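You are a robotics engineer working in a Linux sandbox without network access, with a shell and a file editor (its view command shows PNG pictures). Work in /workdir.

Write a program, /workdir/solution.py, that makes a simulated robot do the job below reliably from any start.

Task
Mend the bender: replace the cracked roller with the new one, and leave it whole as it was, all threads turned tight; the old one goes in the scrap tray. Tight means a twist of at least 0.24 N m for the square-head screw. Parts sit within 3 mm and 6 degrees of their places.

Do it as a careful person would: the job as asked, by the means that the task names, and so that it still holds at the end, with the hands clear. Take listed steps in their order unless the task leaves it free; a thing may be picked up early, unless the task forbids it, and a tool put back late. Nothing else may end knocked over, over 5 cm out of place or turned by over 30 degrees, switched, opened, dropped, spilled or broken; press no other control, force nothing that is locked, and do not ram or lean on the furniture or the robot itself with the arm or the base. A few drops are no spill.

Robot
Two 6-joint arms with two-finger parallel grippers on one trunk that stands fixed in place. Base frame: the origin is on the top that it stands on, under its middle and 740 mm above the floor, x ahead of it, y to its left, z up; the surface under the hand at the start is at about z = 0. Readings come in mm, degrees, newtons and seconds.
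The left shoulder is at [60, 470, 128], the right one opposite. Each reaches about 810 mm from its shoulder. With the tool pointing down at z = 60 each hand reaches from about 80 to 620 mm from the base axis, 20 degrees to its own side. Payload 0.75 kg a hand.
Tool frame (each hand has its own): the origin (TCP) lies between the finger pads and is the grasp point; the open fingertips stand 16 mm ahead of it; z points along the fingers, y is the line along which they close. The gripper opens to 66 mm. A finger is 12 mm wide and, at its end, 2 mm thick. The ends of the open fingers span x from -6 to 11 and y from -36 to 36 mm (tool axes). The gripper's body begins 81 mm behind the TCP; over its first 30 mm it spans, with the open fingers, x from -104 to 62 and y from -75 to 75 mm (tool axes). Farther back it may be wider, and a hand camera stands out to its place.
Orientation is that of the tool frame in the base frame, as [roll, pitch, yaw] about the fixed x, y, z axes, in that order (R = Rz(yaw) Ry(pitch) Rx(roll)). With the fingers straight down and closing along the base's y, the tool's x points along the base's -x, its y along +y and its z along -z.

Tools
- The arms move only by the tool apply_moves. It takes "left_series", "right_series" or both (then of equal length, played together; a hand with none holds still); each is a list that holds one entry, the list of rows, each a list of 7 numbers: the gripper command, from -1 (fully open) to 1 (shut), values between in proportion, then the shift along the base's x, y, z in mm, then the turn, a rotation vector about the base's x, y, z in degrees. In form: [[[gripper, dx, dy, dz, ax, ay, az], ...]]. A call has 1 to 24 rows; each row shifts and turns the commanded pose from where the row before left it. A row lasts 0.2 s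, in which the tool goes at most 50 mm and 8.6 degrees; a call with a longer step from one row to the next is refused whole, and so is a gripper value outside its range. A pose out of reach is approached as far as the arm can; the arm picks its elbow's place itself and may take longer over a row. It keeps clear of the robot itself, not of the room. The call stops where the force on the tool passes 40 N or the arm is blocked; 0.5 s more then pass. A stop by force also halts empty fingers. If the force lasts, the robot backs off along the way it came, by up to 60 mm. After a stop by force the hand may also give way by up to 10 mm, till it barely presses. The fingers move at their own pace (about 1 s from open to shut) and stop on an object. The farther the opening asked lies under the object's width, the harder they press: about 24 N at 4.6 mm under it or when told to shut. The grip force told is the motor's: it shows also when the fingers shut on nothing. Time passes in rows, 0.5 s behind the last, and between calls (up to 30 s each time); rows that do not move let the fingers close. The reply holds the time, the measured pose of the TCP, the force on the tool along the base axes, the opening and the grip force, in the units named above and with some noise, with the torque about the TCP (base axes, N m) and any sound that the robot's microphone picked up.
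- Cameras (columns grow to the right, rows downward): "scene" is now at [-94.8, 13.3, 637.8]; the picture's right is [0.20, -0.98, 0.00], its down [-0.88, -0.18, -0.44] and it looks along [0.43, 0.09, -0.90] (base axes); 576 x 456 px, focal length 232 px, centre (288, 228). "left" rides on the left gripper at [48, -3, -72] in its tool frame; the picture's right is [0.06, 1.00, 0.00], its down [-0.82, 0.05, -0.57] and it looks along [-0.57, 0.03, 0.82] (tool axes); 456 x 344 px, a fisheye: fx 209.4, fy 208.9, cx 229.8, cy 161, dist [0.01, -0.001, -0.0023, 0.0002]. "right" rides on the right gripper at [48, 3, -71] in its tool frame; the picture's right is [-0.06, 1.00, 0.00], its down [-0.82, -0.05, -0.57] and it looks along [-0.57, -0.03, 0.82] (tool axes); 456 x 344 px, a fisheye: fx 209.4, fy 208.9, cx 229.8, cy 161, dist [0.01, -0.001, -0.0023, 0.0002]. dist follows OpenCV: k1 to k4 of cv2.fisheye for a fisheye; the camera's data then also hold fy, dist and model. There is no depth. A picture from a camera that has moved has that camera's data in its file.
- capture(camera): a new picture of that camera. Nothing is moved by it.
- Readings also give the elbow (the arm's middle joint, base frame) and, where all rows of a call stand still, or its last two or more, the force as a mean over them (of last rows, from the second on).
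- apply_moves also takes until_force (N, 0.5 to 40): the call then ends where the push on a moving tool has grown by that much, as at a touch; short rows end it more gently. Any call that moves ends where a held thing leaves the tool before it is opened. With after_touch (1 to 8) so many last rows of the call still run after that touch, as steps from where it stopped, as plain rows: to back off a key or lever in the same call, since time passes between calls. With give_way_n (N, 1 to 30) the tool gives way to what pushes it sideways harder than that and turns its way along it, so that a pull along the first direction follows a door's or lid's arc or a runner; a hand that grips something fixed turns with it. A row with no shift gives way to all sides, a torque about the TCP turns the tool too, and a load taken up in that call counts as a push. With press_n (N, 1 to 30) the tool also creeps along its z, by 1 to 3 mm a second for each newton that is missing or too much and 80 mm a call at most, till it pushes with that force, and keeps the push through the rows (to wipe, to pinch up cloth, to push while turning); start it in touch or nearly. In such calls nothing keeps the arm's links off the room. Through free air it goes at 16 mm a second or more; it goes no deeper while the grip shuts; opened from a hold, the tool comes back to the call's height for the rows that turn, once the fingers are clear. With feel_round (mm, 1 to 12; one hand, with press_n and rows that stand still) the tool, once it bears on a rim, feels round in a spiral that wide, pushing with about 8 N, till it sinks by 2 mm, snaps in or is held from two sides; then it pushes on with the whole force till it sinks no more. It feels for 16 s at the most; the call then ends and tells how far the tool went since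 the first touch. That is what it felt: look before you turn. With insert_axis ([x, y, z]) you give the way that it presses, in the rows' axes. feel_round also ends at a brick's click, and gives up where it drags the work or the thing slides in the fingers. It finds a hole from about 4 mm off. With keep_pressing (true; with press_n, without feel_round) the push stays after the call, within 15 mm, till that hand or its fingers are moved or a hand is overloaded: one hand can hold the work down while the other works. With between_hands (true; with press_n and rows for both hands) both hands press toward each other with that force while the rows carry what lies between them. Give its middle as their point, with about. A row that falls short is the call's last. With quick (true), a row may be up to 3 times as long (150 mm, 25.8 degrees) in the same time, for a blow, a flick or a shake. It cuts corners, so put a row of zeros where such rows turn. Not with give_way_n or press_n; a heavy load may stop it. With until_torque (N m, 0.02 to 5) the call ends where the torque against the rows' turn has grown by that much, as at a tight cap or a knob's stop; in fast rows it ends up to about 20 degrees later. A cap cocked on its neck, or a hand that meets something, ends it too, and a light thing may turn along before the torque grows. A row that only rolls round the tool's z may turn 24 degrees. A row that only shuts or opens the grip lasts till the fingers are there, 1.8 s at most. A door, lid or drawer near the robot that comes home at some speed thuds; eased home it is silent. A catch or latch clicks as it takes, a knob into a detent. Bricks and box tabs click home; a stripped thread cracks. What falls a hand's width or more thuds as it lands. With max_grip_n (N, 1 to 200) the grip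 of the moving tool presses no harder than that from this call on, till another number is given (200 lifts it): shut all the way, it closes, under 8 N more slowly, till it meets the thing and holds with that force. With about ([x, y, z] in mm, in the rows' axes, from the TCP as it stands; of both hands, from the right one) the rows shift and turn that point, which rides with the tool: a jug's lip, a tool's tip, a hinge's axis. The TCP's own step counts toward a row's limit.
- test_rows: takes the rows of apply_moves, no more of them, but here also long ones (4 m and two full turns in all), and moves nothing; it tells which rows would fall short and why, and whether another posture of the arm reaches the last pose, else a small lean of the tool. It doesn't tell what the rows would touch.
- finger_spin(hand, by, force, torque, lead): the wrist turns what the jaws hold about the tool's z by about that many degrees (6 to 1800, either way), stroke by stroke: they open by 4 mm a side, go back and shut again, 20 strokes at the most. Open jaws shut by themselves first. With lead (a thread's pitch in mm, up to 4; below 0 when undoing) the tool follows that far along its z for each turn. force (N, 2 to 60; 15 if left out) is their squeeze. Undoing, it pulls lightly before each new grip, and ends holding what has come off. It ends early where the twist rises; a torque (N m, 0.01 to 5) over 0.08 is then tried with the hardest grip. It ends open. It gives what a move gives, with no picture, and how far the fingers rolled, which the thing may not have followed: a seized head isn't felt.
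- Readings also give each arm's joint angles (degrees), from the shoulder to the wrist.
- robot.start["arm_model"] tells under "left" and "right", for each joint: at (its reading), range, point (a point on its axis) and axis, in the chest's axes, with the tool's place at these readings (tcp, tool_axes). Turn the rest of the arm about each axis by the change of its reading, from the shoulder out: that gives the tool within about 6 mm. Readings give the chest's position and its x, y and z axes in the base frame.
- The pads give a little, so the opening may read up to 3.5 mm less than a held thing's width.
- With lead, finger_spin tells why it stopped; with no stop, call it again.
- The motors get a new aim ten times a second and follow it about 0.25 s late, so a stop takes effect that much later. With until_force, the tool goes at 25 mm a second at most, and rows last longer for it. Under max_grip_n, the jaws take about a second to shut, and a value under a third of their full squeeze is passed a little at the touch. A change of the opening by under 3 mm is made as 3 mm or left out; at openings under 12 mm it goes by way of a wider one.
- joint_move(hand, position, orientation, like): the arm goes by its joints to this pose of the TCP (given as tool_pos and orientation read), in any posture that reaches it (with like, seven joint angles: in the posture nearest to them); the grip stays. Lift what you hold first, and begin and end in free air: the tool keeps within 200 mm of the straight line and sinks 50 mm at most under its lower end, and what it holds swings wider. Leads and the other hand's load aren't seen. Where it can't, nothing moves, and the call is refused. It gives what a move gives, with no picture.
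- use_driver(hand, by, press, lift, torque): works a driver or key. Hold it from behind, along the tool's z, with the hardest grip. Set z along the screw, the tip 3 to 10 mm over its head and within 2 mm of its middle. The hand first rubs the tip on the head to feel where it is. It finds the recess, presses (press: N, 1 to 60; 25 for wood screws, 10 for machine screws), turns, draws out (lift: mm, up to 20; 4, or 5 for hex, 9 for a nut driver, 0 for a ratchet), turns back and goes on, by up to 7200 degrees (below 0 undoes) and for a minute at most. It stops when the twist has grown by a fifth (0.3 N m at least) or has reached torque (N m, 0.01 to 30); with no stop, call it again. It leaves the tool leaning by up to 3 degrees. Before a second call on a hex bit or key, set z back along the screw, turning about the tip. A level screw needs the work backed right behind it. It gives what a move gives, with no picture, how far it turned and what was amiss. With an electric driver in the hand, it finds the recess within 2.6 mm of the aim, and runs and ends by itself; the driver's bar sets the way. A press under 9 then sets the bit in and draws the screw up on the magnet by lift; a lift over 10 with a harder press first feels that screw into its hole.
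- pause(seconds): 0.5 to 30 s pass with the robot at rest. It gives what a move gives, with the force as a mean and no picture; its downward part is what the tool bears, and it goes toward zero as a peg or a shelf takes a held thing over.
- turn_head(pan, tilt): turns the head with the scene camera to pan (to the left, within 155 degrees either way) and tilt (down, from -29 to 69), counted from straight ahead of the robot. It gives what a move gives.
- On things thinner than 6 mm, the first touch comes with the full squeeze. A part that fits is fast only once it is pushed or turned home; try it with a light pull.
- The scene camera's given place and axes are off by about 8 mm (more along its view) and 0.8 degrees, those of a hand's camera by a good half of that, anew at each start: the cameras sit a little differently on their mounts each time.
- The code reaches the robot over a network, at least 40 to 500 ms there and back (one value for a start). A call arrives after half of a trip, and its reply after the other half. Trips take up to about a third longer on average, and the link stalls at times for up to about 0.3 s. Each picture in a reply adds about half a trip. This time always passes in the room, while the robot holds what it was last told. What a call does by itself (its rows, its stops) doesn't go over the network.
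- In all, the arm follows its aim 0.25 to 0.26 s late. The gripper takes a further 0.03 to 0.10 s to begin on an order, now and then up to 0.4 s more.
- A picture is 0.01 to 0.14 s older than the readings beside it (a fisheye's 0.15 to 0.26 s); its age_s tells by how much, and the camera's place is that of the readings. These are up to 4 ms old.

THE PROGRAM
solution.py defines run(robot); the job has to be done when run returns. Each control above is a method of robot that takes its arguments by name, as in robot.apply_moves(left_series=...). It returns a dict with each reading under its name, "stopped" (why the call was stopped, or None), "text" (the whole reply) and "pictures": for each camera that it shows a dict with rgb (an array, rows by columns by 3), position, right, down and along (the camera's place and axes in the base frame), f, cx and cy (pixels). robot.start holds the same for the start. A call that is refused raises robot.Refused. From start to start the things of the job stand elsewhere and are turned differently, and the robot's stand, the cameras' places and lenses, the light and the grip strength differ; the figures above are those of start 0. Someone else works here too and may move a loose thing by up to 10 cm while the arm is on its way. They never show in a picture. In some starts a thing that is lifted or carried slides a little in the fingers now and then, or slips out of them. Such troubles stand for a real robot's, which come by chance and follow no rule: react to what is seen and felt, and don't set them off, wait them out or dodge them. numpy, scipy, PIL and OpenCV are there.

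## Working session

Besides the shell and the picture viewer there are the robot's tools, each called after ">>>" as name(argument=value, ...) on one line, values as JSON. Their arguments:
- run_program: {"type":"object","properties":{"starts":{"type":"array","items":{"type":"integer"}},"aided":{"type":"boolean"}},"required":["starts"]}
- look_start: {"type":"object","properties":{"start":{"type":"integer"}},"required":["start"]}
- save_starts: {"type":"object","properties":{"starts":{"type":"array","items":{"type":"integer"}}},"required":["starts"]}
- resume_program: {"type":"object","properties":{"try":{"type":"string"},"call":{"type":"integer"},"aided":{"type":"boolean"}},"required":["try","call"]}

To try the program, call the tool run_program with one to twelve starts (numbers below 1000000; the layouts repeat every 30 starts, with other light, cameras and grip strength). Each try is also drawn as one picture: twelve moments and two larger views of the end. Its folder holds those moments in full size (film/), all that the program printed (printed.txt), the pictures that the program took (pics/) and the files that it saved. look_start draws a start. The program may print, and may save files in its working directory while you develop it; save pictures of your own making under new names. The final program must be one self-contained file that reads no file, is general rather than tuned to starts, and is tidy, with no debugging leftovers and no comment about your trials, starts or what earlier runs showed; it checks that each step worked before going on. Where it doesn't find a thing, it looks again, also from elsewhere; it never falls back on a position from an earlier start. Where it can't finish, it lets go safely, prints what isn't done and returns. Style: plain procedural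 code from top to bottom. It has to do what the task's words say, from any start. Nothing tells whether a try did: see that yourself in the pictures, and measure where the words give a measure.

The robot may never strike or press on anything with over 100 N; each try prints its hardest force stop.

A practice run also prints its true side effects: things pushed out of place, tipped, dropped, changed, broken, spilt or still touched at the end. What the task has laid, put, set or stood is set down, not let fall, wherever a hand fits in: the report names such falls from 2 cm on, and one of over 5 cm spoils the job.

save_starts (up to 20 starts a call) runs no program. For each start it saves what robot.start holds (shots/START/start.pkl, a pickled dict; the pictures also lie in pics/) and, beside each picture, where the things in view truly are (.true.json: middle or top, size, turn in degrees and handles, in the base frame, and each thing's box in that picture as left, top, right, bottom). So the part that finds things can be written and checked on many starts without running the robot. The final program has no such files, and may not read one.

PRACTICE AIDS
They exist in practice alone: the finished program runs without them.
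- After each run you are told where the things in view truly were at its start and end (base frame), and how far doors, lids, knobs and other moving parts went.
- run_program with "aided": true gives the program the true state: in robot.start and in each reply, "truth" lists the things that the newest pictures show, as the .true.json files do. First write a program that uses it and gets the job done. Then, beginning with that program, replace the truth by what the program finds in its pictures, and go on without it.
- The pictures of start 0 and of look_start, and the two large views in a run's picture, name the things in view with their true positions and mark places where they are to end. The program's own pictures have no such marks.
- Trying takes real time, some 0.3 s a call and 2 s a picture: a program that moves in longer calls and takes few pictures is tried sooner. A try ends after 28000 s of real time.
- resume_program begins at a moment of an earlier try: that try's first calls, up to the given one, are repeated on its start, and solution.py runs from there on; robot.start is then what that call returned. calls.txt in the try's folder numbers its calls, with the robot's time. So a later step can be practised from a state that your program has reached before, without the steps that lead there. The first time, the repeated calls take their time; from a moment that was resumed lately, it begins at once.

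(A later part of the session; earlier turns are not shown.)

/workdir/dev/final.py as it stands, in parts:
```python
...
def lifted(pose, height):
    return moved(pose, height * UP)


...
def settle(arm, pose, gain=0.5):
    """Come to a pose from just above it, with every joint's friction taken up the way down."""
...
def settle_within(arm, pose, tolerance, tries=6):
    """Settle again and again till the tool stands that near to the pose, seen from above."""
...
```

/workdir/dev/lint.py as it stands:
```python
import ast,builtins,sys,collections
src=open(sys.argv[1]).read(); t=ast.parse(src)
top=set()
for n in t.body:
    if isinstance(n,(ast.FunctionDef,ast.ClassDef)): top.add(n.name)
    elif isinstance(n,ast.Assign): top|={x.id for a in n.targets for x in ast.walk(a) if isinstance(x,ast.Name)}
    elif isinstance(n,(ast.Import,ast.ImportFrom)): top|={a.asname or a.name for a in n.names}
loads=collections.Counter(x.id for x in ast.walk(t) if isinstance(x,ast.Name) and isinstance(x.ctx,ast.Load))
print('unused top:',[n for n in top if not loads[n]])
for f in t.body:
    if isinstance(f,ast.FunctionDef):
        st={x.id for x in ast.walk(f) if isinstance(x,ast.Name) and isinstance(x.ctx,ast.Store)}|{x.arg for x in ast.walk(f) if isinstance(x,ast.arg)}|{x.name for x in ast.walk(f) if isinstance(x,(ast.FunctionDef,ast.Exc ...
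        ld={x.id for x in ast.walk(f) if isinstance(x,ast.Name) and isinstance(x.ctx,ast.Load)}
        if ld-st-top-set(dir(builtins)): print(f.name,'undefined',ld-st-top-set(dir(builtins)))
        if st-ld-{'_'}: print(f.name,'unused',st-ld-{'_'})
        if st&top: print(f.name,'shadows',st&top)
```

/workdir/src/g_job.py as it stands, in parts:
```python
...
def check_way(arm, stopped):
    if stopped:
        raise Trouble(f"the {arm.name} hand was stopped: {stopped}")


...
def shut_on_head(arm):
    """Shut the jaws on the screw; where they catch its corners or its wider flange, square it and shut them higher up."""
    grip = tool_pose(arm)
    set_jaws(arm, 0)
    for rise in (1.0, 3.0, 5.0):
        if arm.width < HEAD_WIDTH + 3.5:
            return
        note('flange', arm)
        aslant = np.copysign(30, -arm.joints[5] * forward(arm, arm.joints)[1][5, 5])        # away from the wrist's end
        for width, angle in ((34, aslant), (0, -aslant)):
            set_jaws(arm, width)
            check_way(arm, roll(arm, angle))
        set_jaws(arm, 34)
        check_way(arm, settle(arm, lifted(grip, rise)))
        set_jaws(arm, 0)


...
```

```bash
cd /workdir && python3 - <<'E'
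s=open('src/g_job.py').read()
a="        check_way(arm, settle(arm, lifted(grip, rise)))\n"
assert s.count(a)==1
open('src/g_job.py','w').write(s.replace(a,"        settle_within(arm, lifted(grip, rise), 1.5, 3)\n"))
E
python3 dev/build.py; python3 dev/lint.py dev/final.py; cp dev/final.py solution.py; cp dev/final.py dev/final_v8.py; rm -rf src_v8; cp -r src src_v8; python3 -c "import solution; print(solution.run)"; rm -rf __pycache__; grep -n "note\|open(\|truth\|start [0-9]" solution.py; diff dev/final_v7.py solution.py | head -330
```

```text
1667 lines; longest 135
unused top: ['run']
roller_outline unused {'eye'}
<function run at 0x7f65bd37d8a0>
107a108
>         span=0.0,               # how wide a held roller is between them
202,204c203,206
<     take_readings(arm, arm.robot.joint_move(hand=arm.name, position=arm.command[:3, 3].tolist(), orientation=angles.tolist(),
<                                             like=np.insert(arm.joints, 2, 0.0).tolist()))
<     arm.in_step = True
---
>     with suppress(arm.robot.Refused):           # as it is close by the robot's body
>         take_readings(arm, arm.robot.joint_move(hand=arm.name, position=arm.command[:3, 3].tolist(),
>                                                 orientation=angles.tolist(), like=np.insert(arm.joints, 2, 0.0).tolist()))
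>         arm.in_step = True
299,300c301,302
<     across = list(sweep(arm, start, end, np.linspace(start[:3, 3], end[:3, 3], count)))
<     if stopped or follow(arm, way_through(arm, across[1:] + steps_between(end, pose, 20.0))):
---
>     level = list(sweep(arm, start, end, np.linspace(start[:3, 3], end[:3, 3], count)))
>     if stopped or follow(arm, way_through(arm, level[1:] + steps_between(end, pose, 20.0))):
428c430
<             run = np.subtract(end, start)
---
>             edge = np.subtract(end, start)
430,431c432,433
<                 points.append((start + run * part + [0, width / 2, 0]) * side)
<                 tangents.append(unit(run * side))
---
>                 points.append((start + edge * part + [0, width / 2, 0]) * side)
>                 tangents.append(unit(edge * side))
466a469,471
> POST_TOP = 47.0
> REST = (-26.0, 26.0, -128.0, -112.0)
> REST_TOP = 34.0
629a635,641
> def blanked(picture, outline, colour=np.nan):
>     """The picture without what lies within this outline."""
>     rim = cv2.convexHull(pixels_of(picture, picture["camera"], outline).round().astype(np.int32))
>     hidden = cv2.fillPoly(np.zeros(picture["rgb"].shape[:2], np.uint8), [rim], 1)
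>     return dict(picture, rgb=np.where(hidden[..., None], np.float32(colour), picture["rgb"]))
> 
> 
632,634c644
<     rim = pixels_of(picture, picture["camera"], carry(lever, circle_edges(19, 54, range(0, 360, 30))[0]))
<     hidden = cv2.fillPoly(np.zeros(picture["rgb"].shape[:2], np.uint8), [rim.round().astype(np.int32)], 1)
<     return dict(picture, rgb=np.where(hidden[..., None], np.nan, picture["rgb"]))
---
>     return blanked(picture, carry(lever, circle_edges(19, 54, range(0, 360, 30))[0]))
646a657,665
> def leaning_outline(tint):
>     """The roller's face and what shows of its foot, which tells the way it leans."""
>     def edges(eye):
>         points, normals = circle_edges(25, 0.7, range(0, 360, 6))
>         shows = (unit(eye - points) * normals).sum(1) > 0.15
>         return roller_outline(tint)(eye) + [(points[shows], normals[shows], tint)]
>     return edges
> 
> 
711c730
<         "plate": [block(bench @ frame((0, -50, 0)), 65, 130, 0, PLATE_TOP - 5), block(bench @ frame((0, -120, 0)), 25, 7, 0, 34),
---
>         "plate": [block(bench @ frame((0, -50, 0)), 65, 130, 0, PLATE_TOP - 5), block(bench @ frame((0, -120, 0)), 25, 7, 0, REST_TOP),
720a740,743
> def tall_things(shop):
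>     return [thing for thing in obstacles(shop) if thing[3] > 100]
> 
> 
741a765,769
> def clears_pole(arm, pose):
>     """Whether the arm passes the robot's own pole on its way from the shoulder to this pose."""
>     return np.linalg.norm(np.linspace(arm.points[1], pose[:3, 3], 20)[:, :2], axis=1).min() > 65
> 
> 
747c775
<             joints = posture(arm, pose)
---
>             joints = posture(arm, pose) if clears_pole(arm, pose) else None
902c930
< def see_roller(picture, age, near, half, heights, tilt):
---
> def see_roller(picture, age, near, half, heights, tilt, least_share=0.5):
909c937,962
<     return pose if score > 0.2 and share > 0.5 else None
---
>     return pose if score > 0.2 and share > least_share else None
> 
> 
> def see_leaning_roller(picture, age, near):
>     """The roller's pose, if it leans on something near this place; else None."""
>     faces = [best_ring(picture, near[:3, 3] + height * UP, 45, 1, TINTS[age])[0] for height in (31, 43, 55)]
>     fits = []
>     for way in outward(np.arange(0.0, 360, 30)):
>         rings = []
>         for slant in [frame(face, tilt * way) for face in faces for tilt in (24, 43, 60)]:
>             view = dict(picture, camera=np.linalg.inv(slant) @ picture["camera"])
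>             place, score = best_ring(view, np.zeros(3), 42, 1, TINTS[age])
>             rings.append((score, slant @ frame(place - 22 * UP)))
>         for _, guess in sorted(rings, key=lambda ring: -ring[0])[:2]:
>             fits.append(fit_outline([picture], guess, leaning_outline(TINTS[age]), 22 * UP, (8, 8, 8, 10, 10, 0.01)))
>     pose, share = max(fits, key=lambda found: found[1])
>     return pose if share > 0.56 and pose[2, 2] < np.cos(np.radians(12)) else None
> 
> 
> def without_look_alikes(shop, picture):
>     """The picture with the bender's pale parts blanked out. Those that a roller may hide count half as steel."""
>     half_steel = (100, 110, 124)
>     for pose, box, height, colour in ((shop.lever, (-11, 11, -135, 0), 45, np.nan), (shop.bench, (-10, 10, -10, 10), POST_TOP, np.nan),
>                                       (shop.bench, REST, REST_TOP, half_steel), (shop.bench, LABEL, PLATE_TOP, half_steel)):
>         picture = blanked(picture, carry(pose, rectangle_edges(box, height, 2.0)[0]), colour)
>     return picture
915a969
>     picture = without_look_alikes(shop, picture) if age == "new" else picture
920c974
<     return middle @ frame((-11, 0, 0), (0, 90, 0)) if score > 0.5 and stands_free else None
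---
>     return middle @ frame((-11, 0, 0), (0, 90, 0)) if score > 0.46 and stands_free else None
945,947d998
< POST_TOP = 47.0
< 
< 
1063,1065c1114,1117
<     """Shut the jaws on the screw; where they catch its wider flange, again from higher up."""
<     for _ in range(2):
<         set_jaws(arm, 0)
---
>     """Shut the jaws on the screw; where they catch its corners or its wider flange, square it and shut them higher up."""
>     grip = tool_pose(arm)
>     set_jaws(arm, 0)
>     for rise in (1.0, 3.0, 5.0):
1067a1120,1123
>         aslant = np.copysign(30, -arm.joints[5] * forward(arm, arm.joints)[1][5, 5])        # away from the wrist's end
>         for width, angle in ((34, aslant), (0, -aslant)):
>             set_jaws(arm, width)
>             check_way(arm, roll(arm, angle))
1069,1070c1125,1126
<         check_way(arm, settle(arm, lifted(tool_pose(arm), 2.5)))
<     set_jaws(arm, 0)
---
>         settle_within(arm, lifted(grip, rise), 1.5, 3)
>         set_jaws(arm, 0)
1304a1361
> ROLLER_THICKNESS = 21.8
1312,1313c1369,1370
< def on_rim(roller):
<     return roller[2, 2] < 0.5
---
> def leans(roller):
>     return roller[2, 2] < np.cos(np.radians(20))
1321,1323c1378,1380
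< def roller_grips(pose, lean=0):
<     middle = middle_of(pose) + (-2 if on_rim(pose) else 2) * UP
<     grips = [pointing_down(middle, heading) @ frame(turn=(0, lean, 0)) @ frame((-2, 0, -10)) for heading in range(0, 360, 15)]
---
> def roller_grips(pose, slant=0):
>     middle = middle_of(pose) + (-2 if leans(pose) else 2) * UP
>     grips = [pointing_down(middle, heading) @ frame(turn=(0, slant, 0)) @ frame((-2, 0, -10)) for heading in range(0, 360, 15)]
1331,1335c1388,1392
<     takers, tall = [arm for arm in able if arm is not shop.giver], [thing for thing in things if thing[3] > 100]
<     for arms, leans, near in ((takers, [0], things), (able, [0], things), (shop.arms, [0], things),
<                               (shop.arms, [-20, 20], things), (shop.arms, [-35, 35], things), (shop.arms, [0], tall)):
<         grips = [grip for lean in leans for grip in roller_grips(shop.rollers[age], lean)]
<         fresh = [grip for grip in grips if all(abs(wrap(heading_of(grip) - blind)) > 35 for blind in shop.blind[-2:])]
---
>     takers = [arm for arm in able if arm is not shop.giver]
>     for arms, slants, near in ((takers, [0], things), (able, [0], things), (shop.arms, [0], things),
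>                                (shop.arms, [-20, 20], things), (shop.arms, [-35, 35], things), (shop.arms, [0], tall_things(shop))):
>         grips = [grip for slant in slants for grip in roller_grips(shop.rollers[age], slant)]
>         fresh = [grip for grip in grips if all(abs(wrap(heading_of(grip) - other)) > 35 for other in shop.shunned[-2:])]
1341a1399,1407
> def roller_sights(shop, picture, age, near):
>     """One reading of the picture after another, the surest first."""
>     heights = (0, 6, 12, 22, 34, 46)
>     yield see_roller(picture, age, near, 125, heights, 2, 0.61)
>     yield see_leaning_roller(picture, age, near)
>     yield see_roller(picture, age, near, 125, heights, 2)
>     yield see_roller_on_rim(shop, picture, age, near)
> 
> 
1345,1347c1411
<     pose = see_roller(picture, age, near, 125, (0, 6, 12, 22, 34, 46), 2)
<     if pose is None:
<         pose = see_roller_on_rim(shop, picture, age, near)
---
>     pose = next((sight for sight in roller_sights(shop, picture, age, near) if sight is not None), None)
1349d1412
<         shop.blind.append(heading_of(tool_pose(arm)))
1354a1418,1445
> def hemmed_in(shop, age):
>     """Whether the roller stands on its rim with no room for the fingers before and behind it."""
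>     roller, things = shop.rollers[age], obstacles(shop, without=[age])
>     if roller[2, 2] > 0.3:
>         return False
>     fingers = middle_of(roller) + np.outer((-35, 35), unit(np.cross(roller[:3, 2], UP))) - 8 * UP
>     grips = [grip for slant in (0, -20, 20, -35, 35) for grip in roller_grips(roller, slant)]
>     return elbow_room(fingers, things) < 15 or not best_pose(shop, shop.arms, grips, things)
> 
> 
> def pull_clear(shop, age, goal):
>     """Pinch a hemmed-in roller by the top of its faces, and stand it in the open."""
>     middle, axis = middle_of(shop.rollers[age]), shop.rollers[age][:3, 2]
>     heading = np.degrees(np.arctan2(axis[1], axis[0]))
>     pinches = [pointing_down(middle + 28 * UP, heading + side) @ frame((-2, 0, 0)) for side in (-90, 90)]
>     choice = best_pose(shop, shop.arms, pinches, tall_things(shop))
>     if not choice:
>         raise Trouble(f"no hand gets at the {age} roller")
>     arm, pinch = choice
>     set_jaws(use(shop, arm), OPENING)
>     travel(arm, within_reach(arm, lifted(pinch, 70)))
>     if see_lying_roller(shop, arm, age) < 12 and hemmed_in(shop, age):
>         set_jaws(arm, 44)
>         shut_on_roller(shop, arm, age, moved(pinch, middle_of(shop.rollers[age]) - middle), ROLLER_THICKNESS)
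>         arm.held = frame(middle_of(arm.held), (0, 180, 0)) @ frame((0, 0, -25))
>         hand_over(shop, arm, age, goal)
> 
> 
1362a1454
>         shop.shunned.append(heading_of(grip))       # taken back unless this grip ends in a setback
1367a1460,1462
>             if hemmed_in(shop, age):
>                 pull_clear(shop, age, goal())
>                 break
1375a1471
>         shop.shunned.pop()
1388c1484,1491
< def take_roller(shop, arm, age, grip):
---
> def foothold(roller):
>     """What to stand upright for a roller held aslant: as nearly its face as the hand can lean. It then settles on that."""
>     slant = wrap(np.degrees(np.arctan2(roller[0, 2], roller[2, 2])) - 8, 180) + 8
>     lean = np.clip(slant, -30, 45)
>     return frame(middle_of(roller), (0, 180 + lean, 0)) @ frame((0, 0, -outward(abs(slant - lean)) @ (11, 25, 0)))
> 
> 
> def shut_on_roller(shop, arm, age, grip, span):
1391,1392c1494,1495
<     check_grip(arm, ROLLER_WIDTH, set_jaws(arm, 0))
<     arm.held, arm.load = np.linalg.inv(tool_pose(arm)) @ shop.rollers[age], 2.8
---
>     check_grip(arm, span, set_jaws(arm, 0))
>     arm.held, arm.load, arm.span = np.linalg.inv(tool_pose(arm)) @ shop.rollers[age], 2.8, span
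1394,1395c1497,1503
<     if on_rim(shop.rollers[age]):       # it is to be set down leaning by 45 degrees, from where it settles on its face
<         arm.held = frame(middle_of(arm.held), (0, -135, 0)) @ frame((0, 0, -25))
---
> 
> 
> def take_roller(shop, arm, age, grip):
>     shut_on_roller(shop, arm, age, grip, ROLLER_WIDTH)
>     shop.shunned.pop()
>     if leans(shop.rollers[age]):
>         arm.held = foothold(arm.held)
1409c1517
<     points = np.vstack([hand_points(ROLLER_WIDTH), carry(arm.held, ROLLER_POINTS)])
---
>     points = np.vstack([hand_points(arm.span), carry(arm.held, ROLLER_POINTS)])
1412c1520
<         check_grip(arm, ROLLER_WIDTH, go(arm, lifted(way[0], extra), 6.0))
---
>         check_grip(arm, arm.span, go(arm, lifted(way[0], extra), 6.0))
1415c1523
<     check_grip(arm, ROLLER_WIDTH, follow(arm, way_through(arm, way[1:])))
---
>     check_grip(arm, arm.span, follow(arm, way_through(arm, way[1:])))
1426,1427c1534,1535
<     check_grip(arm, ROLLER_WIDTH, put(arm, lifted(place, 10)))
<     check_grip(arm, ROLLER_WIDTH, put(arm, lifted(place, -3), 4.0))
---
>     check_grip(arm, arm.span, put(arm, lifted(place, 10)))
>     check_grip(arm, arm.span, put(arm, lifted(place, -3), 4.0))
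1460c1568
<         if end is None or on_rim(shop.rollers["old"]):
---
>         if end is None or leans(shop.rollers["old"]):
1506c1614
<     if end is None or on_rim(shop.rollers["new"]):
---
>     if end is None or leans(shop.rollers["new"]):
1540c1648
<             shop.setbacks += 1
---
>             shop.setbacks, shop.giver = shop.setbacks + 1, None
1550c1658
<                            gains={}, blind=[], giver=None, backdrop=None, scene_error=np.zeros(3), undone=0.0, loose={"new"})
---
>                            gains={}, shunned=[], giver=None, backdrop=None, scene_error=np.zeros(3), undone=0.0, loose={"new"})
```

>>> run_program(starts=[2030,2031,2032,2033,2034,2035,2036,2037,2038,2039], aided=false)

```text
start 2030: the program ran to its end; ended at 460 s after 297 calls; force stops 0; side effects: none; picture: runs/070_start2030/film.png
truly, at the start (base frame, mm): new roller middle [357.0, -159.0, 11.0], turned -21.0 degrees; bending lever middle [205.0, -50.0, 32.0], turned -90.0 degrees; cover disc middle [205.0, 45.0, 51.0], turned -90.0 degrees; square-head screw middle [205.0, 45.0, 55.0], turned -90.0 degrees; cracked roller middle [205.0, 45.0, 23.0], turned -90.0 degrees; bender scrap top [286.0, 218.0, 4.0], turned -112.0 degrees; box key middle [254.0, -272.0, 63.0], turned -93.0 degrees; leaflet middle [542.0, -145.0, 133.0], turned -87.0 degrees; scrap tray middle [286.0, 218.0, 18.0], turned -112.0 degrees; key stand middle [254.0, -272.0, 14.0], turned -93.0 degrees
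truly, at the end (base frame, mm): new roller middle [205.0, 45.0, 23.0], turned -36.0 degrees; bending lever middle [205.0, -50.0, 32.0], turned -90.0 degrees; cover disc middle [204.0, 46.0, 51.0], turned -89.0 degrees; square-head screw middle [205.0, 45.0, 55.0], turned -13.0 degrees; cracked roller middle [297.0, 213.0, 15.0], turned 139.0 degrees; bender scrap top [286.0, 218.0, 4.0], turned -112.0 degrees; box key middle [254.0, -272.0, 63.0], turned -93.0 degrees; key stand middle [254.0, -272.0, 14.0], turned -93.0 degrees; scrap tray middle [286.0, 218.0, 18.0], turned -112.0 degrees; leaflet middle [542.0, -145.0, 133.0], turned -87.0 degrees
The screw was twisted with 0.43 N m.
The bender is mended.

start 2031: the program ran to its end; ended at 494 s after 308 calls; force stops 0; side effects: none; picture: runs/070_start2031/film.png
truly, at the start (base frame, mm): new roller middle [286.0, -247.0, 11.0], turned 102.0 degrees; bending lever middle [305.0, -50.0, 32.0], turned -90.0 degrees; cover disc middle [305.0, 45.0, 51.0], turned -90.0 degrees; square-head screw middle [305.0, 45.0, 55.0], turned -90.0 degrees; cracked roller middle [305.0, 45.0, 23.0], turned -90.0 degrees; bender scrap top [254.0, 267.0, 4.0], turned -128.0 degrees; box key middle [403.0, -253.0, 63.0], turned -115.0 degrees; key stand middle [403.0, -253.0, 14.0], turned -115.0 degrees; scrap tray middle [254.0, 267.0, 18.0], turned -128.0 degrees; leaflet middle [567.0, 72.0, 133.0], turned -103.0 degrees
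truly, at the end (base frame, mm): new roller middle [305.0, 45.0, 23.0], turned 164.0 degrees; bending lever middle [305.0, -50.0, 32.0], turned -90.0 degrees; cover disc middle [306.0, 46.0, 51.0], turned -90.0 degrees; square-head screw middle [305.0, 45.0, 55.0], turned -13.0 degrees; cracked roller middle [262.0, 259.0, 15.0], turned -100.0 degrees; bender scrap top [254.0, 267.0, 4.0], turned -128.0 degrees; scrap tray middle [254.0, 267.0, 18.0], turned -128.0 degrees; box key middle [403.0, -253.0, 63.0], turned -115.0 degrees; key stand middle [403.0, -253.0, 14.0], turned -115.0 degrees
The screw was twisted with 0.42 N m.
The bender is mended.

start 2032: the program ran to its end; ended at 554 s after 350 calls; force stops 0; side effects: none; picture: runs/070_start2032/film.png
truly, at the start (base frame, mm): new roller middle [315.0, -331.0, 11.0], turned 42.0 degrees; bending lever middle [255.0, 0.0, 32.0], turned -90.0 degrees; cover disc middle [255.0, 95.0, 51.0], turned -90.0 degrees; square-head screw middle [255.0, 95.0, 55.0], turned -90.0 degrees; cracked roller middle [255.0, 95.0, 23.0], turned -90.0 degrees; bender scrap top [233.0, 330.0, 4.0], turned -98.0 degrees; box key middle [240.0, -205.0, 63.0], turned -76.0 degrees; key stand middle [240.0, -205.0, 14.0], turned -76.0 degrees; leaflet middle [543.0, 109.0, 133.0], turned -78.0 degrees; scrap tray middle [233.0, 330.0, 18.0], turned -98.0 degrees
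truly, at the end (base frame, mm): new roller middle [255.0, 95.0, 23.0], turned -24.0 degrees; bending lever middle [255.0, 0.0, 32.0], turned -90.0 degrees; cover disc middle [255.0, 94.0, 51.0], turned -89.0 degrees; square-head screw middle [255.0, 95.0, 55.0], turned -15.0 degrees; cracked roller middle [239.0, 326.0, 15.0], turned -105.0 degrees; bender scrap top [233.0, 330.0, 4.0], turned -98.0 degrees; scrap tray middle [233.0, 330.0, 18.0], turned -98.0 degrees; box key middle [240.0, -205.0, 63.0], turned -76.0 degrees; key stand middle [240.0, -205.0, 14.0], turned -76.0 degrees; leaflet middle [543.0, 109.0, 133.0], turned -78.0 degrees
Setback: the right jaws stand at 0.0 mm instead of 49.8 mm.
The screw was twisted with 0.48 N m.
The bender is mended.

start 2033: the program ran to its end; ended at 632 s after 372 calls; force stops 0; side effects: none; picture: runs/070_start2033/film.png
truly, at the start (base frame, mm): new roller middle [159.0, -275.0, 11.0], turned 111.0 degrees; bending lever middle [255.0, 0.0, 32.0], turned -90.0 degrees; cover disc middle [255.0, 95.0, 51.0], turned -90.0 degrees; square-head screw middle [255.0, 95.0, 55.0], turned -90.0 degrees; cracked roller middle [255.0, 95.0, 23.0], turned -90.0 degrees; bender scrap top [278.0, 319.0, 4.0], turned -112.0 degrees; box key middle [331.0, -208.0, 63.0], turned -77.0 degrees; key stand middle [331.0, -208.0, 14.0], turned -77.0 degrees; leaflet middle [539.0, 83.0, 133.0], turned -99.0 degrees; scrap tray middle [278.0, 319.0, 18.0], turned -112.0 degrees
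truly, at the end (base frame, mm): new roller middle [255.0, 95.0, 23.0], turned 138.0 degrees; bending lever middle [254.0, 0.0, 32.0], turned -91.0 degrees; cover disc middle [255.0, 95.0, 51.0], turned -91.0 degrees; square-head screw middle [255.0, 95.0, 55.0], turned -17.0 degrees; cracked roller middle [290.0, 323.0, 15.0], turned -5.0 degrees; bender scrap top [278.0, 319.0, 4.0], turned -112.0 degrees; scrap tray middle [278.0, 319.0, 18.0], turned -112.0 degrees; box key middle [331.0, -208.0, 63.0], turned -77.0 degrees; key stand middle [331.0, -208.0, 14.0], turned -77.0 degrees
Setback: the left jaws stand at 0.0 mm instead of 49.8 mm.
The screw was twisted with 0.48 N m.
The bender is mended.

start 2034: the program ran to its end; ended at 670 s after 339 calls; force stops 0; side effects: none; picture: runs/070_start2034/film.png
truly, at the start (base frame, mm): new roller middle [191.0, -215.0, 11.0], turned 3.0 degrees; bending lever middle [305.0, -50.0, 32.0], turned -90.0 degrees; cover disc middle [305.0, 45.0, 51.0], turned -90.0 degrees; square-head screw middle [305.0, 45.0, 55.0], turned -90.0 degrees; cracked roller middle [305.0, 45.0, 23.0], turned -90.0 degrees; bender scrap top [213.0, 297.0, 4.0], turned -128.0 degrees; box key middle [361.0, -311.0, 63.0], turned -89.0 degrees; scrap tray middle [213.0, 297.0, 18.0], turned -128.0 degrees; key stand middle [361.0, -311.0, 14.0], turned -89.0 degrees; leaflet middle [659.0, -4.0, 133.0], turned -87.0 degrees
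truly, at the end (base frame, mm): new roller middle [305.0, 44.0, 23.0], turned 3.0 degrees; bending lever middle [305.0, -50.0, 32.0], turned -90.0 degrees; cover disc middle [305.0, 46.0, 51.0], turned -90.0 degrees; square-head screw middle [305.0, 45.0, 55.0], turned -15.0 degrees; cracked roller middle [220.0, 295.0, 15.0], turned -110.0 degrees; bender scrap top [213.0, 297.0, 4.0], turned -128.0 degrees; box key middle [361.0, -311.0, 63.0], turned -89.0 degrees; scrap tray middle [213.0, 297.0, 18.0], turned -128.0 degrees; key stand middle [361.0, -311.0, 14.0], turned -89.0 degrees
The screw was twisted with 0.47 N m.
The bender is mended.

start 2035: the program ran to its end; ended at 588 s after 336 calls; force stops 0; side effects: none; picture: runs/070_start2035/film.png
truly, at the start (base frame, mm): new roller middle [177.0, -175.0, 11.0], turned 18.0 degrees; bending lever middle [305.0, 0.0, 32.0], turned -90.0 degrees; cover disc middle [305.0, 95.0, 51.0], turned -90.0 degrees; square-head screw middle [305.0, 95.0, 55.0], turned -90.0 degrees; cracked roller middle [305.0, 95.0, 23.0], turned -90.0 degrees; bender scrap top [305.0, 287.0, 4.0], turned -98.0 degrees; box key middle [385.0, -221.0, 63.0], turned -61.0 degrees; leaflet middle [536.0, 140.0, 133.0], turned -100.0 degrees; scrap tray middle [305.0, 287.0, 18.0], turned -98.0 degrees; key stand middle [385.0, -221.0, 14.0], turned -61.0 degrees
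truly, at the end (base frame, mm): new roller middle [305.0, 95.0, 23.0], turned 3.0 degrees; bending lever middle [305.0, 0.0, 32.0], turned -90.0 degrees; cover disc middle [305.0, 94.0, 51.0], turned -90.0 degrees; square-head screw middle [305.0, 95.0, 55.0], turned -30.0 degrees; cracked roller middle [310.0, 284.0, 15.0], turned -91.0 degrees; bender scrap top [305.0, 287.0, 4.0], turned -98.0 degrees; scrap tray middle [305.0, 287.0, 18.0], turned -98.0 degrees; box key middle [385.0, -221.0, 63.0], turned -61.0 degrees; key stand middle [385.0, -221.0, 14.0], turned -61.0 degrees; leaflet middle [536.0, 140.0, 133.0], turned -100.0 degrees
The screw was twisted with 0.51 N m.
The bender is mended.

start 2036: the program ran to its end; ended at 574 s after 384 calls; force stops 0; side effects: none; picture: runs/070_start2036/film.png
truly, at the start (base frame, mm): new roller middle [126.0, -69.0, 11.0], turned -8.0 degrees; bending lever middle [255.0, -100.0, 32.0], turned -90.0 degrees; cover disc middle [255.0, -5.0, 51.0], turned -90.0 degrees; square-head screw middle [255.0, -5.0, 55.0], turned -90.0 degrees; cracked roller middle [255.0, -5.0, 23.0], turned -90.0 degrees; bender scrap top [317.0, 256.0, 4.0], turned -60.0 degrees; box key middle [419.0, -251.0, 63.0], turned -112.0 degrees; key stand middle [419.0, -251.0, 14.0], turned -112.0 degrees; scrap tray middle [317.0, 256.0, 18.0], turned -60.0 degrees; leaflet middle [598.0, -128.0, 133.0], turned -95.0 degrees
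truly, at the end (base frame, mm): new roller middle [255.0, -6.0, 23.0], turned -1.0 degrees; bending lever middle [255.0, -100.0, 32.0], turned -90.0 degrees; cover disc middle [255.0, -4.0, 51.0], turned -85.0 degrees; square-head screw middle [255.0, -5.0, 55.0], turned -25.0 degrees; cracked roller middle [330.0, 263.0, 15.0], turned 150.0 degrees; bender scrap top [317.0, 256.0, 4.0], turned -60.0 degrees; box key middle [419.0, -251.0, 63.0], turned -112.0 degrees; scrap tray middle [317.0, 256.0, 18.0], turned -60.0 degrees; key stand middle [419.0, -251.0, 14.0], turned -112.0 degrees
The screw was twisted with 0.45 N m.
The bender is mended.

start 2037: the program ran to its end; ended at 549 s after 327 calls; force stops 0; side effects: none; picture: runs/070_start2037/film.png
truly, at the start (base frame, mm): new roller middle [219.0, -313.0, 11.0], turned -19.0 degrees; bending lever middle [255.0, 0.0, 32.0], turned -90.0 degrees; cover disc middle [255.0, 95.0, 51.0], turned -90.0 degrees; square-head screw middle [255.0, 95.0, 55.0], turned -90.0 degrees; cracked roller middle [255.0, 95.0, 23.0], turned -90.0 degrees; bender scrap top [352.0, 352.0, 4.0], turned -128.0 degrees; box key middle [360.0, -127.0, 63.0], turned -57.0 degrees; key stand middle [360.0, -127.0, 14.0], turned -57.0 degrees; leaflet middle [572.0, -38.0, 133.0], turned -97.0 degrees; scrap tray middle [352.0, 352.0, 18.0], turned -128.0 degrees
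truly, at the end (base frame, mm): new roller middle [255.0, 95.0, 23.0], turned 45.0 degrees; bending lever middle [255.0, 0.0, 32.0], turned -90.0 degrees; cover disc middle [255.0, 94.0, 51.0], turned -89.0 degrees; square-head screw middle [255.0, 95.0, 55.0], turned -30.0 degrees; cracked roller middle [357.0, 337.0, 15.0], turned 125.0 degrees; bender scrap top [352.0, 352.0, 4.0], turned -128.0 degrees; scrap tray middle [352.0, 352.0, 18.0], turned -128.0 degrees; box key middle [360.0, -127.0, 63.0], turned -57.0 degrees; key stand middle [360.0, -127.0, 14.0], turned -57.0 degrees
The screw was twisted with 0.49 N m.
The bender is mended.

start 2038: the program ran to its end; ended at 505 s after 314 calls; force stops 0; side effects: none; picture: runs/070_start2038/film.png
truly, at the start (base frame, mm): new roller middle [116.0, -195.0, 11.0], turned -16.0 degrees; bending lever middle [205.0, -50.0, 32.0], turned -90.0 degrees; cover disc middle [205.0, 45.0, 51.0], turned -90.0 degrees; square-head screw middle [205.0, 45.0, 55.0], turned -90.0 degrees; cracked roller middle [205.0, 45.0, 23.0], turned -90.0 degrees; bender scrap top [299.0, 229.0, 4.0], turned -97.0 degrees; scrap tray middle [299.0, 229.0, 18.0], turned -97.0 degrees; box key middle [227.0, -298.0, 63.0], turned -74.0 degrees; key stand middle [227.0, -298.0, 14.0], turned -74.0 degrees; leaflet middle [552.0, 6.0, 133.0], turned -91.0 degrees
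truly, at the end (base frame, mm): new roller middle [205.0, 45.0, 23.0], turned 44.0 degrees; bending lever middle [205.0, -50.0, 32.0], turned -90.0 degrees; cover disc middle [205.0, 45.0, 51.0], turned -91.0 degrees; square-head screw middle [205.0, 45.0, 55.0], turned -33.0 degrees; cracked roller middle [307.0, 221.0, 15.0], turned 144.0 degrees; bender scrap top [299.0, 229.0, 4.0], turned -97.0 degrees; box key middle [227.0, -298.0, 63.0], turned -74.0 degrees; key stand middle [227.0, -298.0, 14.0], turned -74.0 degrees; scrap tray middle [299.0, 229.0, 18.0], turned -97.0 degrees
The screw was twisted with 0.55 N m.
The bender is mended.

start 2039: the program ran to its end; ended at 511 s after 321 calls; force stops 0; side effects: none; picture: runs/070_start2039/film.png
truly, at the start (base frame, mm): new roller middle [95.0, -91.0, 11.0], turned 127.0 degrees; bending lever middle [255.0, -50.0, 32.0], turned -90.0 degrees; cover disc middle [255.0, 45.0, 51.0], turned -90.0 degrees; square-head screw middle [255.0, 45.0, 55.0], turned -90.0 degrees; cracked roller middle [255.0, 45.0, 23.0], turned -90.0 degrees; bender scrap top [213.0, 288.0, 4.0], turned -117.0 degrees; box key middle [300.0, -308.0, 63.0], turned -86.0 degrees; leaflet middle [604.0, -61.0, 133.0], turned -93.0 degrees; scrap tray middle [213.0, 288.0, 18.0], turned -117.0 degrees; key stand middle [300.0, -308.0, 14.0], turned -86.0 degrees
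truly, at the end (base frame, mm): new roller middle [255.0, 45.0, 23.0], turned -128.0 degrees; bending lever middle [255.0, -50.0, 32.0], turned -90.0 degrees; cover disc middle [255.0, 46.0, 51.0], turned -90.0 degrees; square-head screw middle [255.0, 45.0, 55.0], turned -30.0 degrees; cracked roller middle [222.0, 283.0, 15.0], turned -116.0 degrees; bender scrap top [213.0, 287.0, 4.0], turned -117.0 degrees; box key middle [300.0, -308.0, 63.0], turned -86.0 degrees; key stand middle [300.0, -308.0, 14.0], turned -86.0 degrees; scrap tray middle [213.0, 287.0, 18.0], turned -117.0 degrees
The screw was twisted with 0.45 N m.
The bender is mended.
```

View /workdir/runs/070_start2033/film.png

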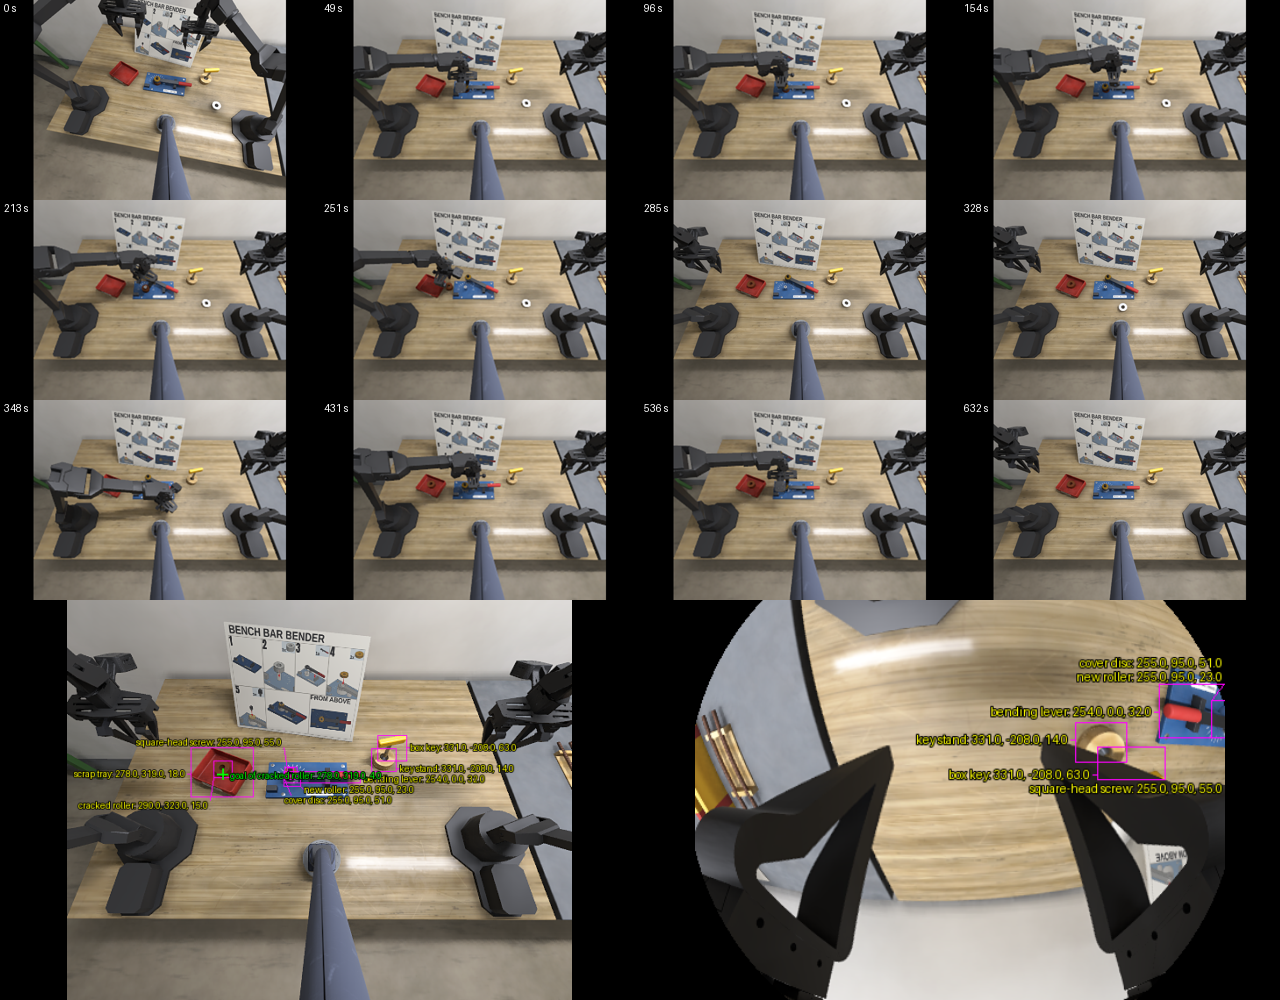

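>>> run_program(starts=[2040,2041,2042,2043,2044,2045,2046,2047,2048,2049], aided=false)

```text
start 2040: the program ran to its end; ended at 566 s after 368 calls; force stops 0; side effects: none; picture: runs/071_start2040/film.png
truly, at the start (base frame, mm): new roller middle [196.0, -192.0, 11.0], turned 172.0 degrees; bending lever middle [305.0, -50.0, 32.0], turned -90.0 degrees; cover disc middle [305.0, 45.0, 51.0], turned -90.0 degrees; square-head screw middle [305.0, 45.0, 55.0], turned -90.0 degrees; cracked roller middle [305.0, 45.0, 23.0], turned -90.0 degrees; bender scrap top [226.0, 261.0, 4.0], turned -97.0 degrees; box key middle [345.0, -283.0, 63.0], turned -74.0 degrees; key stand middle [345.0, -283.0, 14.0], turned -74.0 degrees; scrap tray middle [226.0, 261.0, 18.0], turned -97.0 degrees; leaflet middle [609.0, -73.0, 133.0], turned -105.0 degrees
truly, at the end (base frame, mm): new roller middle [305.0, 45.0, 23.0], turned 98.0 degrees; bending lever middle [305.0, -50.0, 32.0], turned -90.0 degrees; cover disc middle [306.0, 45.0, 51.0], turned -90.0 degrees; square-head screw middle [305.0, 45.0, 55.0], turned -10.0 degrees; cracked roller middle [232.0, 254.0, 15.0], turned -65.0 degrees; bender scrap top [226.0, 261.0, 4.0], turned -97.0 degrees; box key middle [345.0, -283.0, 63.0], turned -74.0 degrees; scrap tray middle [226.0, 261.0, 18.0], turned -97.0 degrees; key stand middle [345.0, -283.0, 14.0], turned -74.0 degrees
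Setback: the right jaws stand at 0.0 mm instead of 21.7 mm.
The screw was twisted with 0.49 N m.
The bender is mended.

start 2041: the program ran to its end; ended at 599 s after 395 calls; force stops 0; side effects: none; picture: runs/071_start2041/film.png
truly, at the start (base frame, mm): new roller middle [112.0, -249.0, 11.0], turned -48.0 degrees; bending lever middle [205.0, -50.0, 32.0], turned -90.0 degrees; cover disc middle [205.0, 45.0, 51.0], turned -90.0 degrees; square-head screw middle [205.0, 45.0, 55.0], turned -90.0 degrees; cracked roller middle [205.0, 45.0, 23.0], turned -90.0 degrees; bender scrap top [140.0, 223.0, 4.0], turned -69.0 degrees; leaflet middle [502.0, 55.0, 133.0], turned -87.0 degrees; box key middle [224.0, -287.0, 63.0], turned -71.0 degrees; key stand middle [224.0, -287.0, 14.0], turned -71.0 degrees; scrap tray middle [140.0, 223.0, 18.0], turned -69.0 degrees
truly, at the end (base frame, mm): new roller middle [205.0, 45.0, 23.0], turned 129.0 degrees; bending lever middle [204.0, -50.0, 32.0], turned -90.0 degrees; cover disc middle [205.0, 46.0, 51.0], turned -90.0 degrees; square-head screw middle [205.0, 45.0, 55.0], turned -12.0 degrees; cracked roller middle [146.0, 223.0, 15.0], turned -86.0 degrees; bender scrap top [140.0, 223.0, 4.0], turned -69.0 degrees; box key middle [224.0, -287.0, 63.0], turned -71.0 degrees; key stand middle [224.0, -287.0, 14.0], turned -71.0 degrees; scrap tray middle [140.0, 223.0, 18.0], turned -69.0 degrees
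The screw was twisted with 0.44 N m.
The bender is mended.

start 2042: the program ran to its end; ended at 508 s after 325 calls; force stops 0; side effects: none; picture: runs/071_start2042/film.png
truly, at the start (base frame, mm): new roller middle [204.0, -268.0, 11.0], turned 157.0 degrees; bending lever middle [205.0, 50.0, 32.0], turned -90.0 degrees; cover disc middle [205.0, 145.0, 51.0], turned -90.0 degrees; square-head screw middle [205.0, 145.0, 55.0], turned -90.0 degrees; cracked roller middle [205.0, 145.0, 23.0], turned -90.0 degrees; bender scrap top [306.0, 385.0, 4.0], turned -113.0 degrees; scrap tray middle [306.0, 385.0, 18.0], turned -113.0 degrees; reinforcing bar middle [245.0, -774.0, 17.0], turned -90.0 degrees; bar rack middle [245.0, -795.0, 10.0], turned -90.0 degrees; box key middle [194.0, -130.0, 63.0], turned -85.0 degrees; reinforcing bar middle [245.0, -816.0, 17.0], turned -90.0 degrees; key stand middle [194.0, -130.0, 14.0], turned -85.0 degrees
truly, at the end (base frame, mm): new roller middle [205.0, 145.0, 23.0], turned -75.0 degrees; bending lever middle [205.0, 50.0, 32.0], turned -90.0 degrees; cover disc middle [204.0, 145.0, 51.0], turned -90.0 degrees; square-head screw middle [205.0, 145.0, 55.0], turned -31.0 degrees; cracked roller middle [306.0, 384.0, 15.0], turned 140.0 degrees; bender scrap top [306.0, 385.0, 4.0], turned -113.0 degrees; scrap tray middle [306.0, 385.0, 18.0], turned -113.0 degrees; box key middle [194.0, -130.0, 63.0], turned -85.0 degrees; key stand middle [194.0, -130.0, 14.0], turned -85.0 degrees; reinforcing bar middle [245.0, -774.0, 17.0], turned -90.0 degrees
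The screw was twisted with 0.43 N m.
The bender is mended.

start 2043: the program ran to its end; ended at 610 s after 356 calls; force stops 0; side effects: none; picture: runs/071_start2043/film.png
truly, at the start (base frame, mm): new roller middle [400.0, -41.0, 11.0], turned 175.0 degrees; bending lever middle [305.0, 0.0, 32.0], turned -90.0 degrees; cover disc middle [305.0, 95.0, 51.0], turned -90.0 degrees; square-head screw middle [305.0, 95.0, 55.0], turned -90.0 degrees; cracked roller middle [305.0, 95.0, 23.0], turned -90.0 degrees; bender scrap top [418.0, 273.0, 4.0], turned -63.0 degrees; box key middle [346.0, -268.0, 63.0], turned -100.0 degrees; scrap tray middle [418.0, 273.0, 18.0], turned -63.0 degrees; key stand middle [346.0, -268.0, 14.0], turned -100.0 degrees; leaflet middle [636.0, 24.0, 133.0], turned -85.0 degrees
truly, at the end (base frame, mm): new roller middle [305.0, 95.0, 23.0], turned 85.0 degrees; bending lever middle [304.0, 0.0, 32.0], turned -90.0 degrees; cover disc middle [305.0, 94.0, 51.0], turned -88.0 degrees; square-head screw middle [305.0, 95.0, 55.0], turned -11.0 degrees; cracked roller middle [416.0, 273.0, 15.0], turned 147.0 degrees; bender scrap top [418.0, 273.0, 4.0], turned -63.0 degrees; box key middle [346.0, -268.0, 63.0], turned -100.0 degrees; key stand middle [346.0, -268.0, 14.0], turned -100.0 degrees; scrap tray middle [418.0, 273.0, 18.0], turned -63.0 degrees
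The screw was twisted with 0.42 N m.
The bender is mended.

start 2044: the program ran to its end; ended at 902 s after 475 calls; force stops 0; side effects: none; picture: runs/071_start2044/film.png
truly, at the start (base frame, mm): new roller middle [436.0, -82.0, 11.0], turned 44.0 degrees; bending lever middle [305.0, -50.0, 32.0], turned -90.0 degrees; cover disc middle [305.0, 45.0, 51.0], turned -90.0 degrees; square-head screw middle [305.0, 45.0, 55.0], turned -90.0 degrees; cracked roller middle [305.0, 45.0, 23.0], turned -90.0 degrees; bender scrap top [271.0, 241.0, 4.0], turned -106.0 degrees; box key middle [311.0, -249.0, 63.0], turned -85.0 degrees; key stand middle [311.0, -249.0, 14.0], turned -85.0 degrees; scrap tray middle [271.0, 241.0, 18.0], turned -106.0 degrees; leaflet middle [625.0, -45.0, 133.0], turned -98.0 degrees
truly, at the end (base frame, mm): new roller middle [305.0, 45.0, 23.0], turned 45.0 degrees; bending lever middle [304.0, -50.0, 32.0], turned -90.0 degrees; cover disc middle [305.0, 46.0, 51.0], turned -82.0 degrees; square-head screw middle [305.0, 45.0, 55.0], turned -33.0 degrees; cracked roller middle [274.0, 234.0, 15.0], turned -105.0 degrees; bender scrap top [271.0, 241.0, 4.0], turned -106.0 degrees; box key middle [311.0, -249.0, 63.0], turned -85.0 degrees; scrap tray middle [271.0, 241.0, 18.0], turned -106.0 degrees; key stand middle [311.0, -249.0, 14.0], turned -85.0 degrees
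Setback: the left jaws stand at 0.0 mm instead of 10.8 mm.
The screw was twisted with 0.41 N m.
The bender is mended.

start 2045: the program ran to its end; ended at 643 s after 353 calls; force stops 0; side effects: none; picture: runs/071_start2045/film.png
truly, at the start (base frame, mm): new roller middle [317.0, 40.0, 11.0], turned 141.0 degrees; bending lever middle [205.0, -50.0, 32.0], turned -90.0 degrees; cover disc middle [205.0, 45.0, 51.0], turned -90.0 degrees; square-head screw middle [205.0, 45.0, 55.0], turned -90.0 degrees; cracked roller middle [205.0, 45.0, 23.0], turned -90.0 degrees; bender scrap top [321.0, 252.0, 4.0], turned -96.0 degrees; box key middle [321.0, -145.0, 63.0], turned -101.0 degrees; key stand middle [321.0, -145.0, 14.0], turned -101.0 degrees; leaflet middle [554.0, 18.0, 133.0], turned -95.0 degrees; scrap tray middle [321.0, 252.0, 18.0], turned -96.0 degrees
truly, at the end (base frame, mm): new roller middle [205.0, 45.0, 23.0], turned -84.0 degrees; bending lever middle [204.0, -50.0, 32.0], turned -91.0 degrees; cover disc middle [205.0, 44.0, 51.0], turned -84.0 degrees; square-head screw middle [205.0, 45.0, 55.0], turned -11.0 degrees; cracked roller middle [337.0, 257.0, 15.0], turned 145.0 degrees; bender scrap top [321.0, 252.0, 4.0], turned -96.0 degrees; scrap tray middle [321.0, 252.0, 18.0], turned -96.0 degrees; box key middle [321.0, -145.0, 63.0], turned -101.0 degrees; key stand middle [321.0, -145.0, 14.0], turned -101.0 degrees
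The screw was twisted with 0.47 N m.
The bender is mended.

start 2046: the program ran to its end; ended at 571 s after 318 calls; force stops 0; side effects: none; picture: runs/071_start2046/film.png
truly, at the start (base frame, mm): new roller middle [66.0, -100.0, 11.0], turned -13.0 degrees; bending lever middle [305.0, -50.0, 32.0], turned -90.0 degrees; cover disc middle [305.0, 45.0, 51.0], turned -90.0 degrees; square-head screw middle [305.0, 45.0, 55.0], turned -90.0 degrees; cracked roller middle [305.0, 45.0, 23.0], turned -90.0 degrees; bender scrap top [433.0, 220.0, 4.0], turned -100.0 degrees; scrap tray middle [433.0, 220.0, 18.0], turned -100.0 degrees; box key middle [266.0, -319.0, 63.0], turned -113.0 degrees; leaflet middle [631.0, -122.0, 133.0], turned -79.0 degrees; key stand middle [266.0, -319.0, 14.0], turned -113.0 degrees
truly, at the end (base frame, mm): new roller middle [305.0, 46.0, 23.0], turned 62.0 degrees; bending lever middle [305.0, -50.0, 32.0], turned -90.0 degrees; cover disc middle [305.0, 46.0, 51.0], turned -90.0 degrees; square-head screw middle [305.0, 45.0, 55.0], turned -12.0 degrees; cracked roller middle [436.0, 214.0, 15.0], turned 139.0 degrees; bender scrap top [433.0, 220.0, 4.0], turned -100.0 degrees; box key middle [266.0, -319.0, 63.0], turned -113.0 degrees; key stand middle [266.0, -319.0, 14.0], turned -113.0 degrees; scrap tray middle [433.0, 220.0, 18.0], turned -100.0 degrees
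The screw was twisted with 0.40 N m.
The bender is mended.

start 2047: the program ran to its end; ended at 532 s after 321 calls; force stops 0; side effects: none; picture: runs/071_start2047/film.png
truly, at the start (base frame, mm): new roller middle [134.0, -153.0, 11.0], turned -30.0 degrees; bending lever middle [255.0, -100.0, 32.0], turned -90.0 degrees; cover disc middle [255.0, -5.0, 51.0], turned -90.0 degrees; square-head screw middle [255.0, -5.0, 55.0], turned -90.0 degrees; cracked roller middle [255.0, -5.0, 23.0], turned -90.0 degrees; bender scrap top [243.0, 267.0, 4.0], turned -75.0 degrees; box key middle [275.0, -282.0, 63.0], turned -119.0 degrees; key stand middle [275.0, -282.0, 14.0], turned -119.0 degrees; leaflet middle [519.0, 47.0, 133.0], turned -97.0 degrees; scrap tray middle [243.0, 267.0, 18.0], turned -75.0 degrees
truly, at the end (base frame, mm): new roller middle [255.0, -4.0, 23.0], turned 60.0 degrees; bending lever middle [255.0, -100.0, 32.0], turned -90.0 degrees; cover disc middle [255.0, -4.0, 51.0], turned -90.0 degrees; square-head screw middle [255.0, -5.0, 55.0], turned -30.0 degrees; cracked roller middle [252.0, 273.0, 15.0], turned -90.0 degrees; bender scrap top [243.0, 267.0, 4.0], turned -75.0 degrees; box key middle [275.0, -282.0, 63.0], turned -119.0 degrees; key stand middle [275.0, -282.0, 14.0], turned -119.0 degrees; scrap tray middle [243.0, 267.0, 18.0], turned -75.0 degrees
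The screw was twisted with 0.45 N m.
The bender is mended.

start 2048: the program ran to its end; ended at 623 s after 351 calls; force stops 0; side effects: none; picture: runs/071_start2048/film.png
truly, at the start (base frame, mm): new roller middle [55.0, -95.0, 11.0], turned -7.0 degrees; bending lever middle [255.0, -100.0, 32.0], turned -90.0 degrees; cover disc middle [255.0, -5.0, 51.0], turned -90.0 degrees; square-head screw middle [255.0, -5.0, 55.0], turned -90.0 degrees; cracked roller middle [255.0, -5.0, 23.0], turned -90.0 degrees; bender scrap top [245.0, 243.0, 4.0], turned -74.0 degrees; box key middle [403.0, -321.0, 63.0], turned -58.0 degrees; scrap tray middle [245.0, 243.0, 18.0], turned -74.0 degrees; leaflet middle [502.0, 13.0, 133.0], turned -104.0 degrees; key stand middle [403.0, -321.0, 14.0], turned -58.0 degrees
truly, at the end (base frame, mm): new roller middle [255.0, -5.0, 23.0], turned 45.0 degrees; bending lever middle [255.0, -100.0, 32.0], turned -90.0 degrees; cover disc middle [255.0, -4.0, 51.0], turned -90.0 degrees; square-head screw middle [255.0, -5.0, 55.0], turned -31.0 degrees; cracked roller middle [254.0, 250.0, 15.0], turned -60.0 degrees; bender scrap top [245.0, 243.0, 4.0], turned -74.0 degrees; box key middle [403.0, -321.0, 63.0], turned -58.0 degrees; scrap tray middle [245.0, 243.0, 18.0], turned -74.0 degrees; key stand middle [403.0, -321.0, 14.0], turned -58.0 degrees
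The screw was twisted with 0.44 N m.
The bender is mended.

start 2049: the program ran to its end; ended at 507 s after 320 calls; force stops 0; side effects: none; picture: runs/071_start2049/film.png
truly, at the start (base frame, mm): new roller middle [135.0, -165.0, 11.0], turned 180.0 degrees; bending lever middle [305.0, -50.0, 32.0], turned -90.0 degrees; cover disc middle [305.0, 45.0, 51.0], turned -90.0 degrees; square-head screw middle [305.0, 45.0, 55.0], turned -90.0 degrees; cracked roller middle [305.0, 45.0, 23.0], turned -90.0 degrees; bender scrap top [306.0, 317.0, 4.0], turned -82.0 degrees; box key middle [290.0, -339.0, 63.0], turned -79.0 degrees; scrap tray middle [306.0, 317.0, 18.0], turned -82.0 degrees; leaflet middle [608.0, -158.0, 133.0], turned -102.0 degrees; key stand middle [290.0, -339.0, 14.0], turned -79.0 degrees
truly, at the end (base frame, mm): new roller middle [305.0, 45.0, 23.0], turned 46.0 degrees; bending lever middle [305.0, -50.0, 32.0], turned -90.0 degrees; cover disc middle [306.0, 46.0, 51.0], turned -91.0 degrees; square-head screw middle [305.0, 45.0, 55.0], turned -15.0 degrees; cracked roller middle [311.0, 314.0, 15.0], turned -95.0 degrees; bender scrap top [306.0, 317.0, 4.0], turned -82.0 degrees; box key middle [290.0, -339.0, 63.0], turned -79.0 degrees; key stand middle [290.0, -339.0, 14.0], turned -79.0 degrees; scrap tray middle [306.0, 317.0, 18.0], turned -82.0 degrees
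The screw was twisted with 0.45 N m.
The bender is mended.
```

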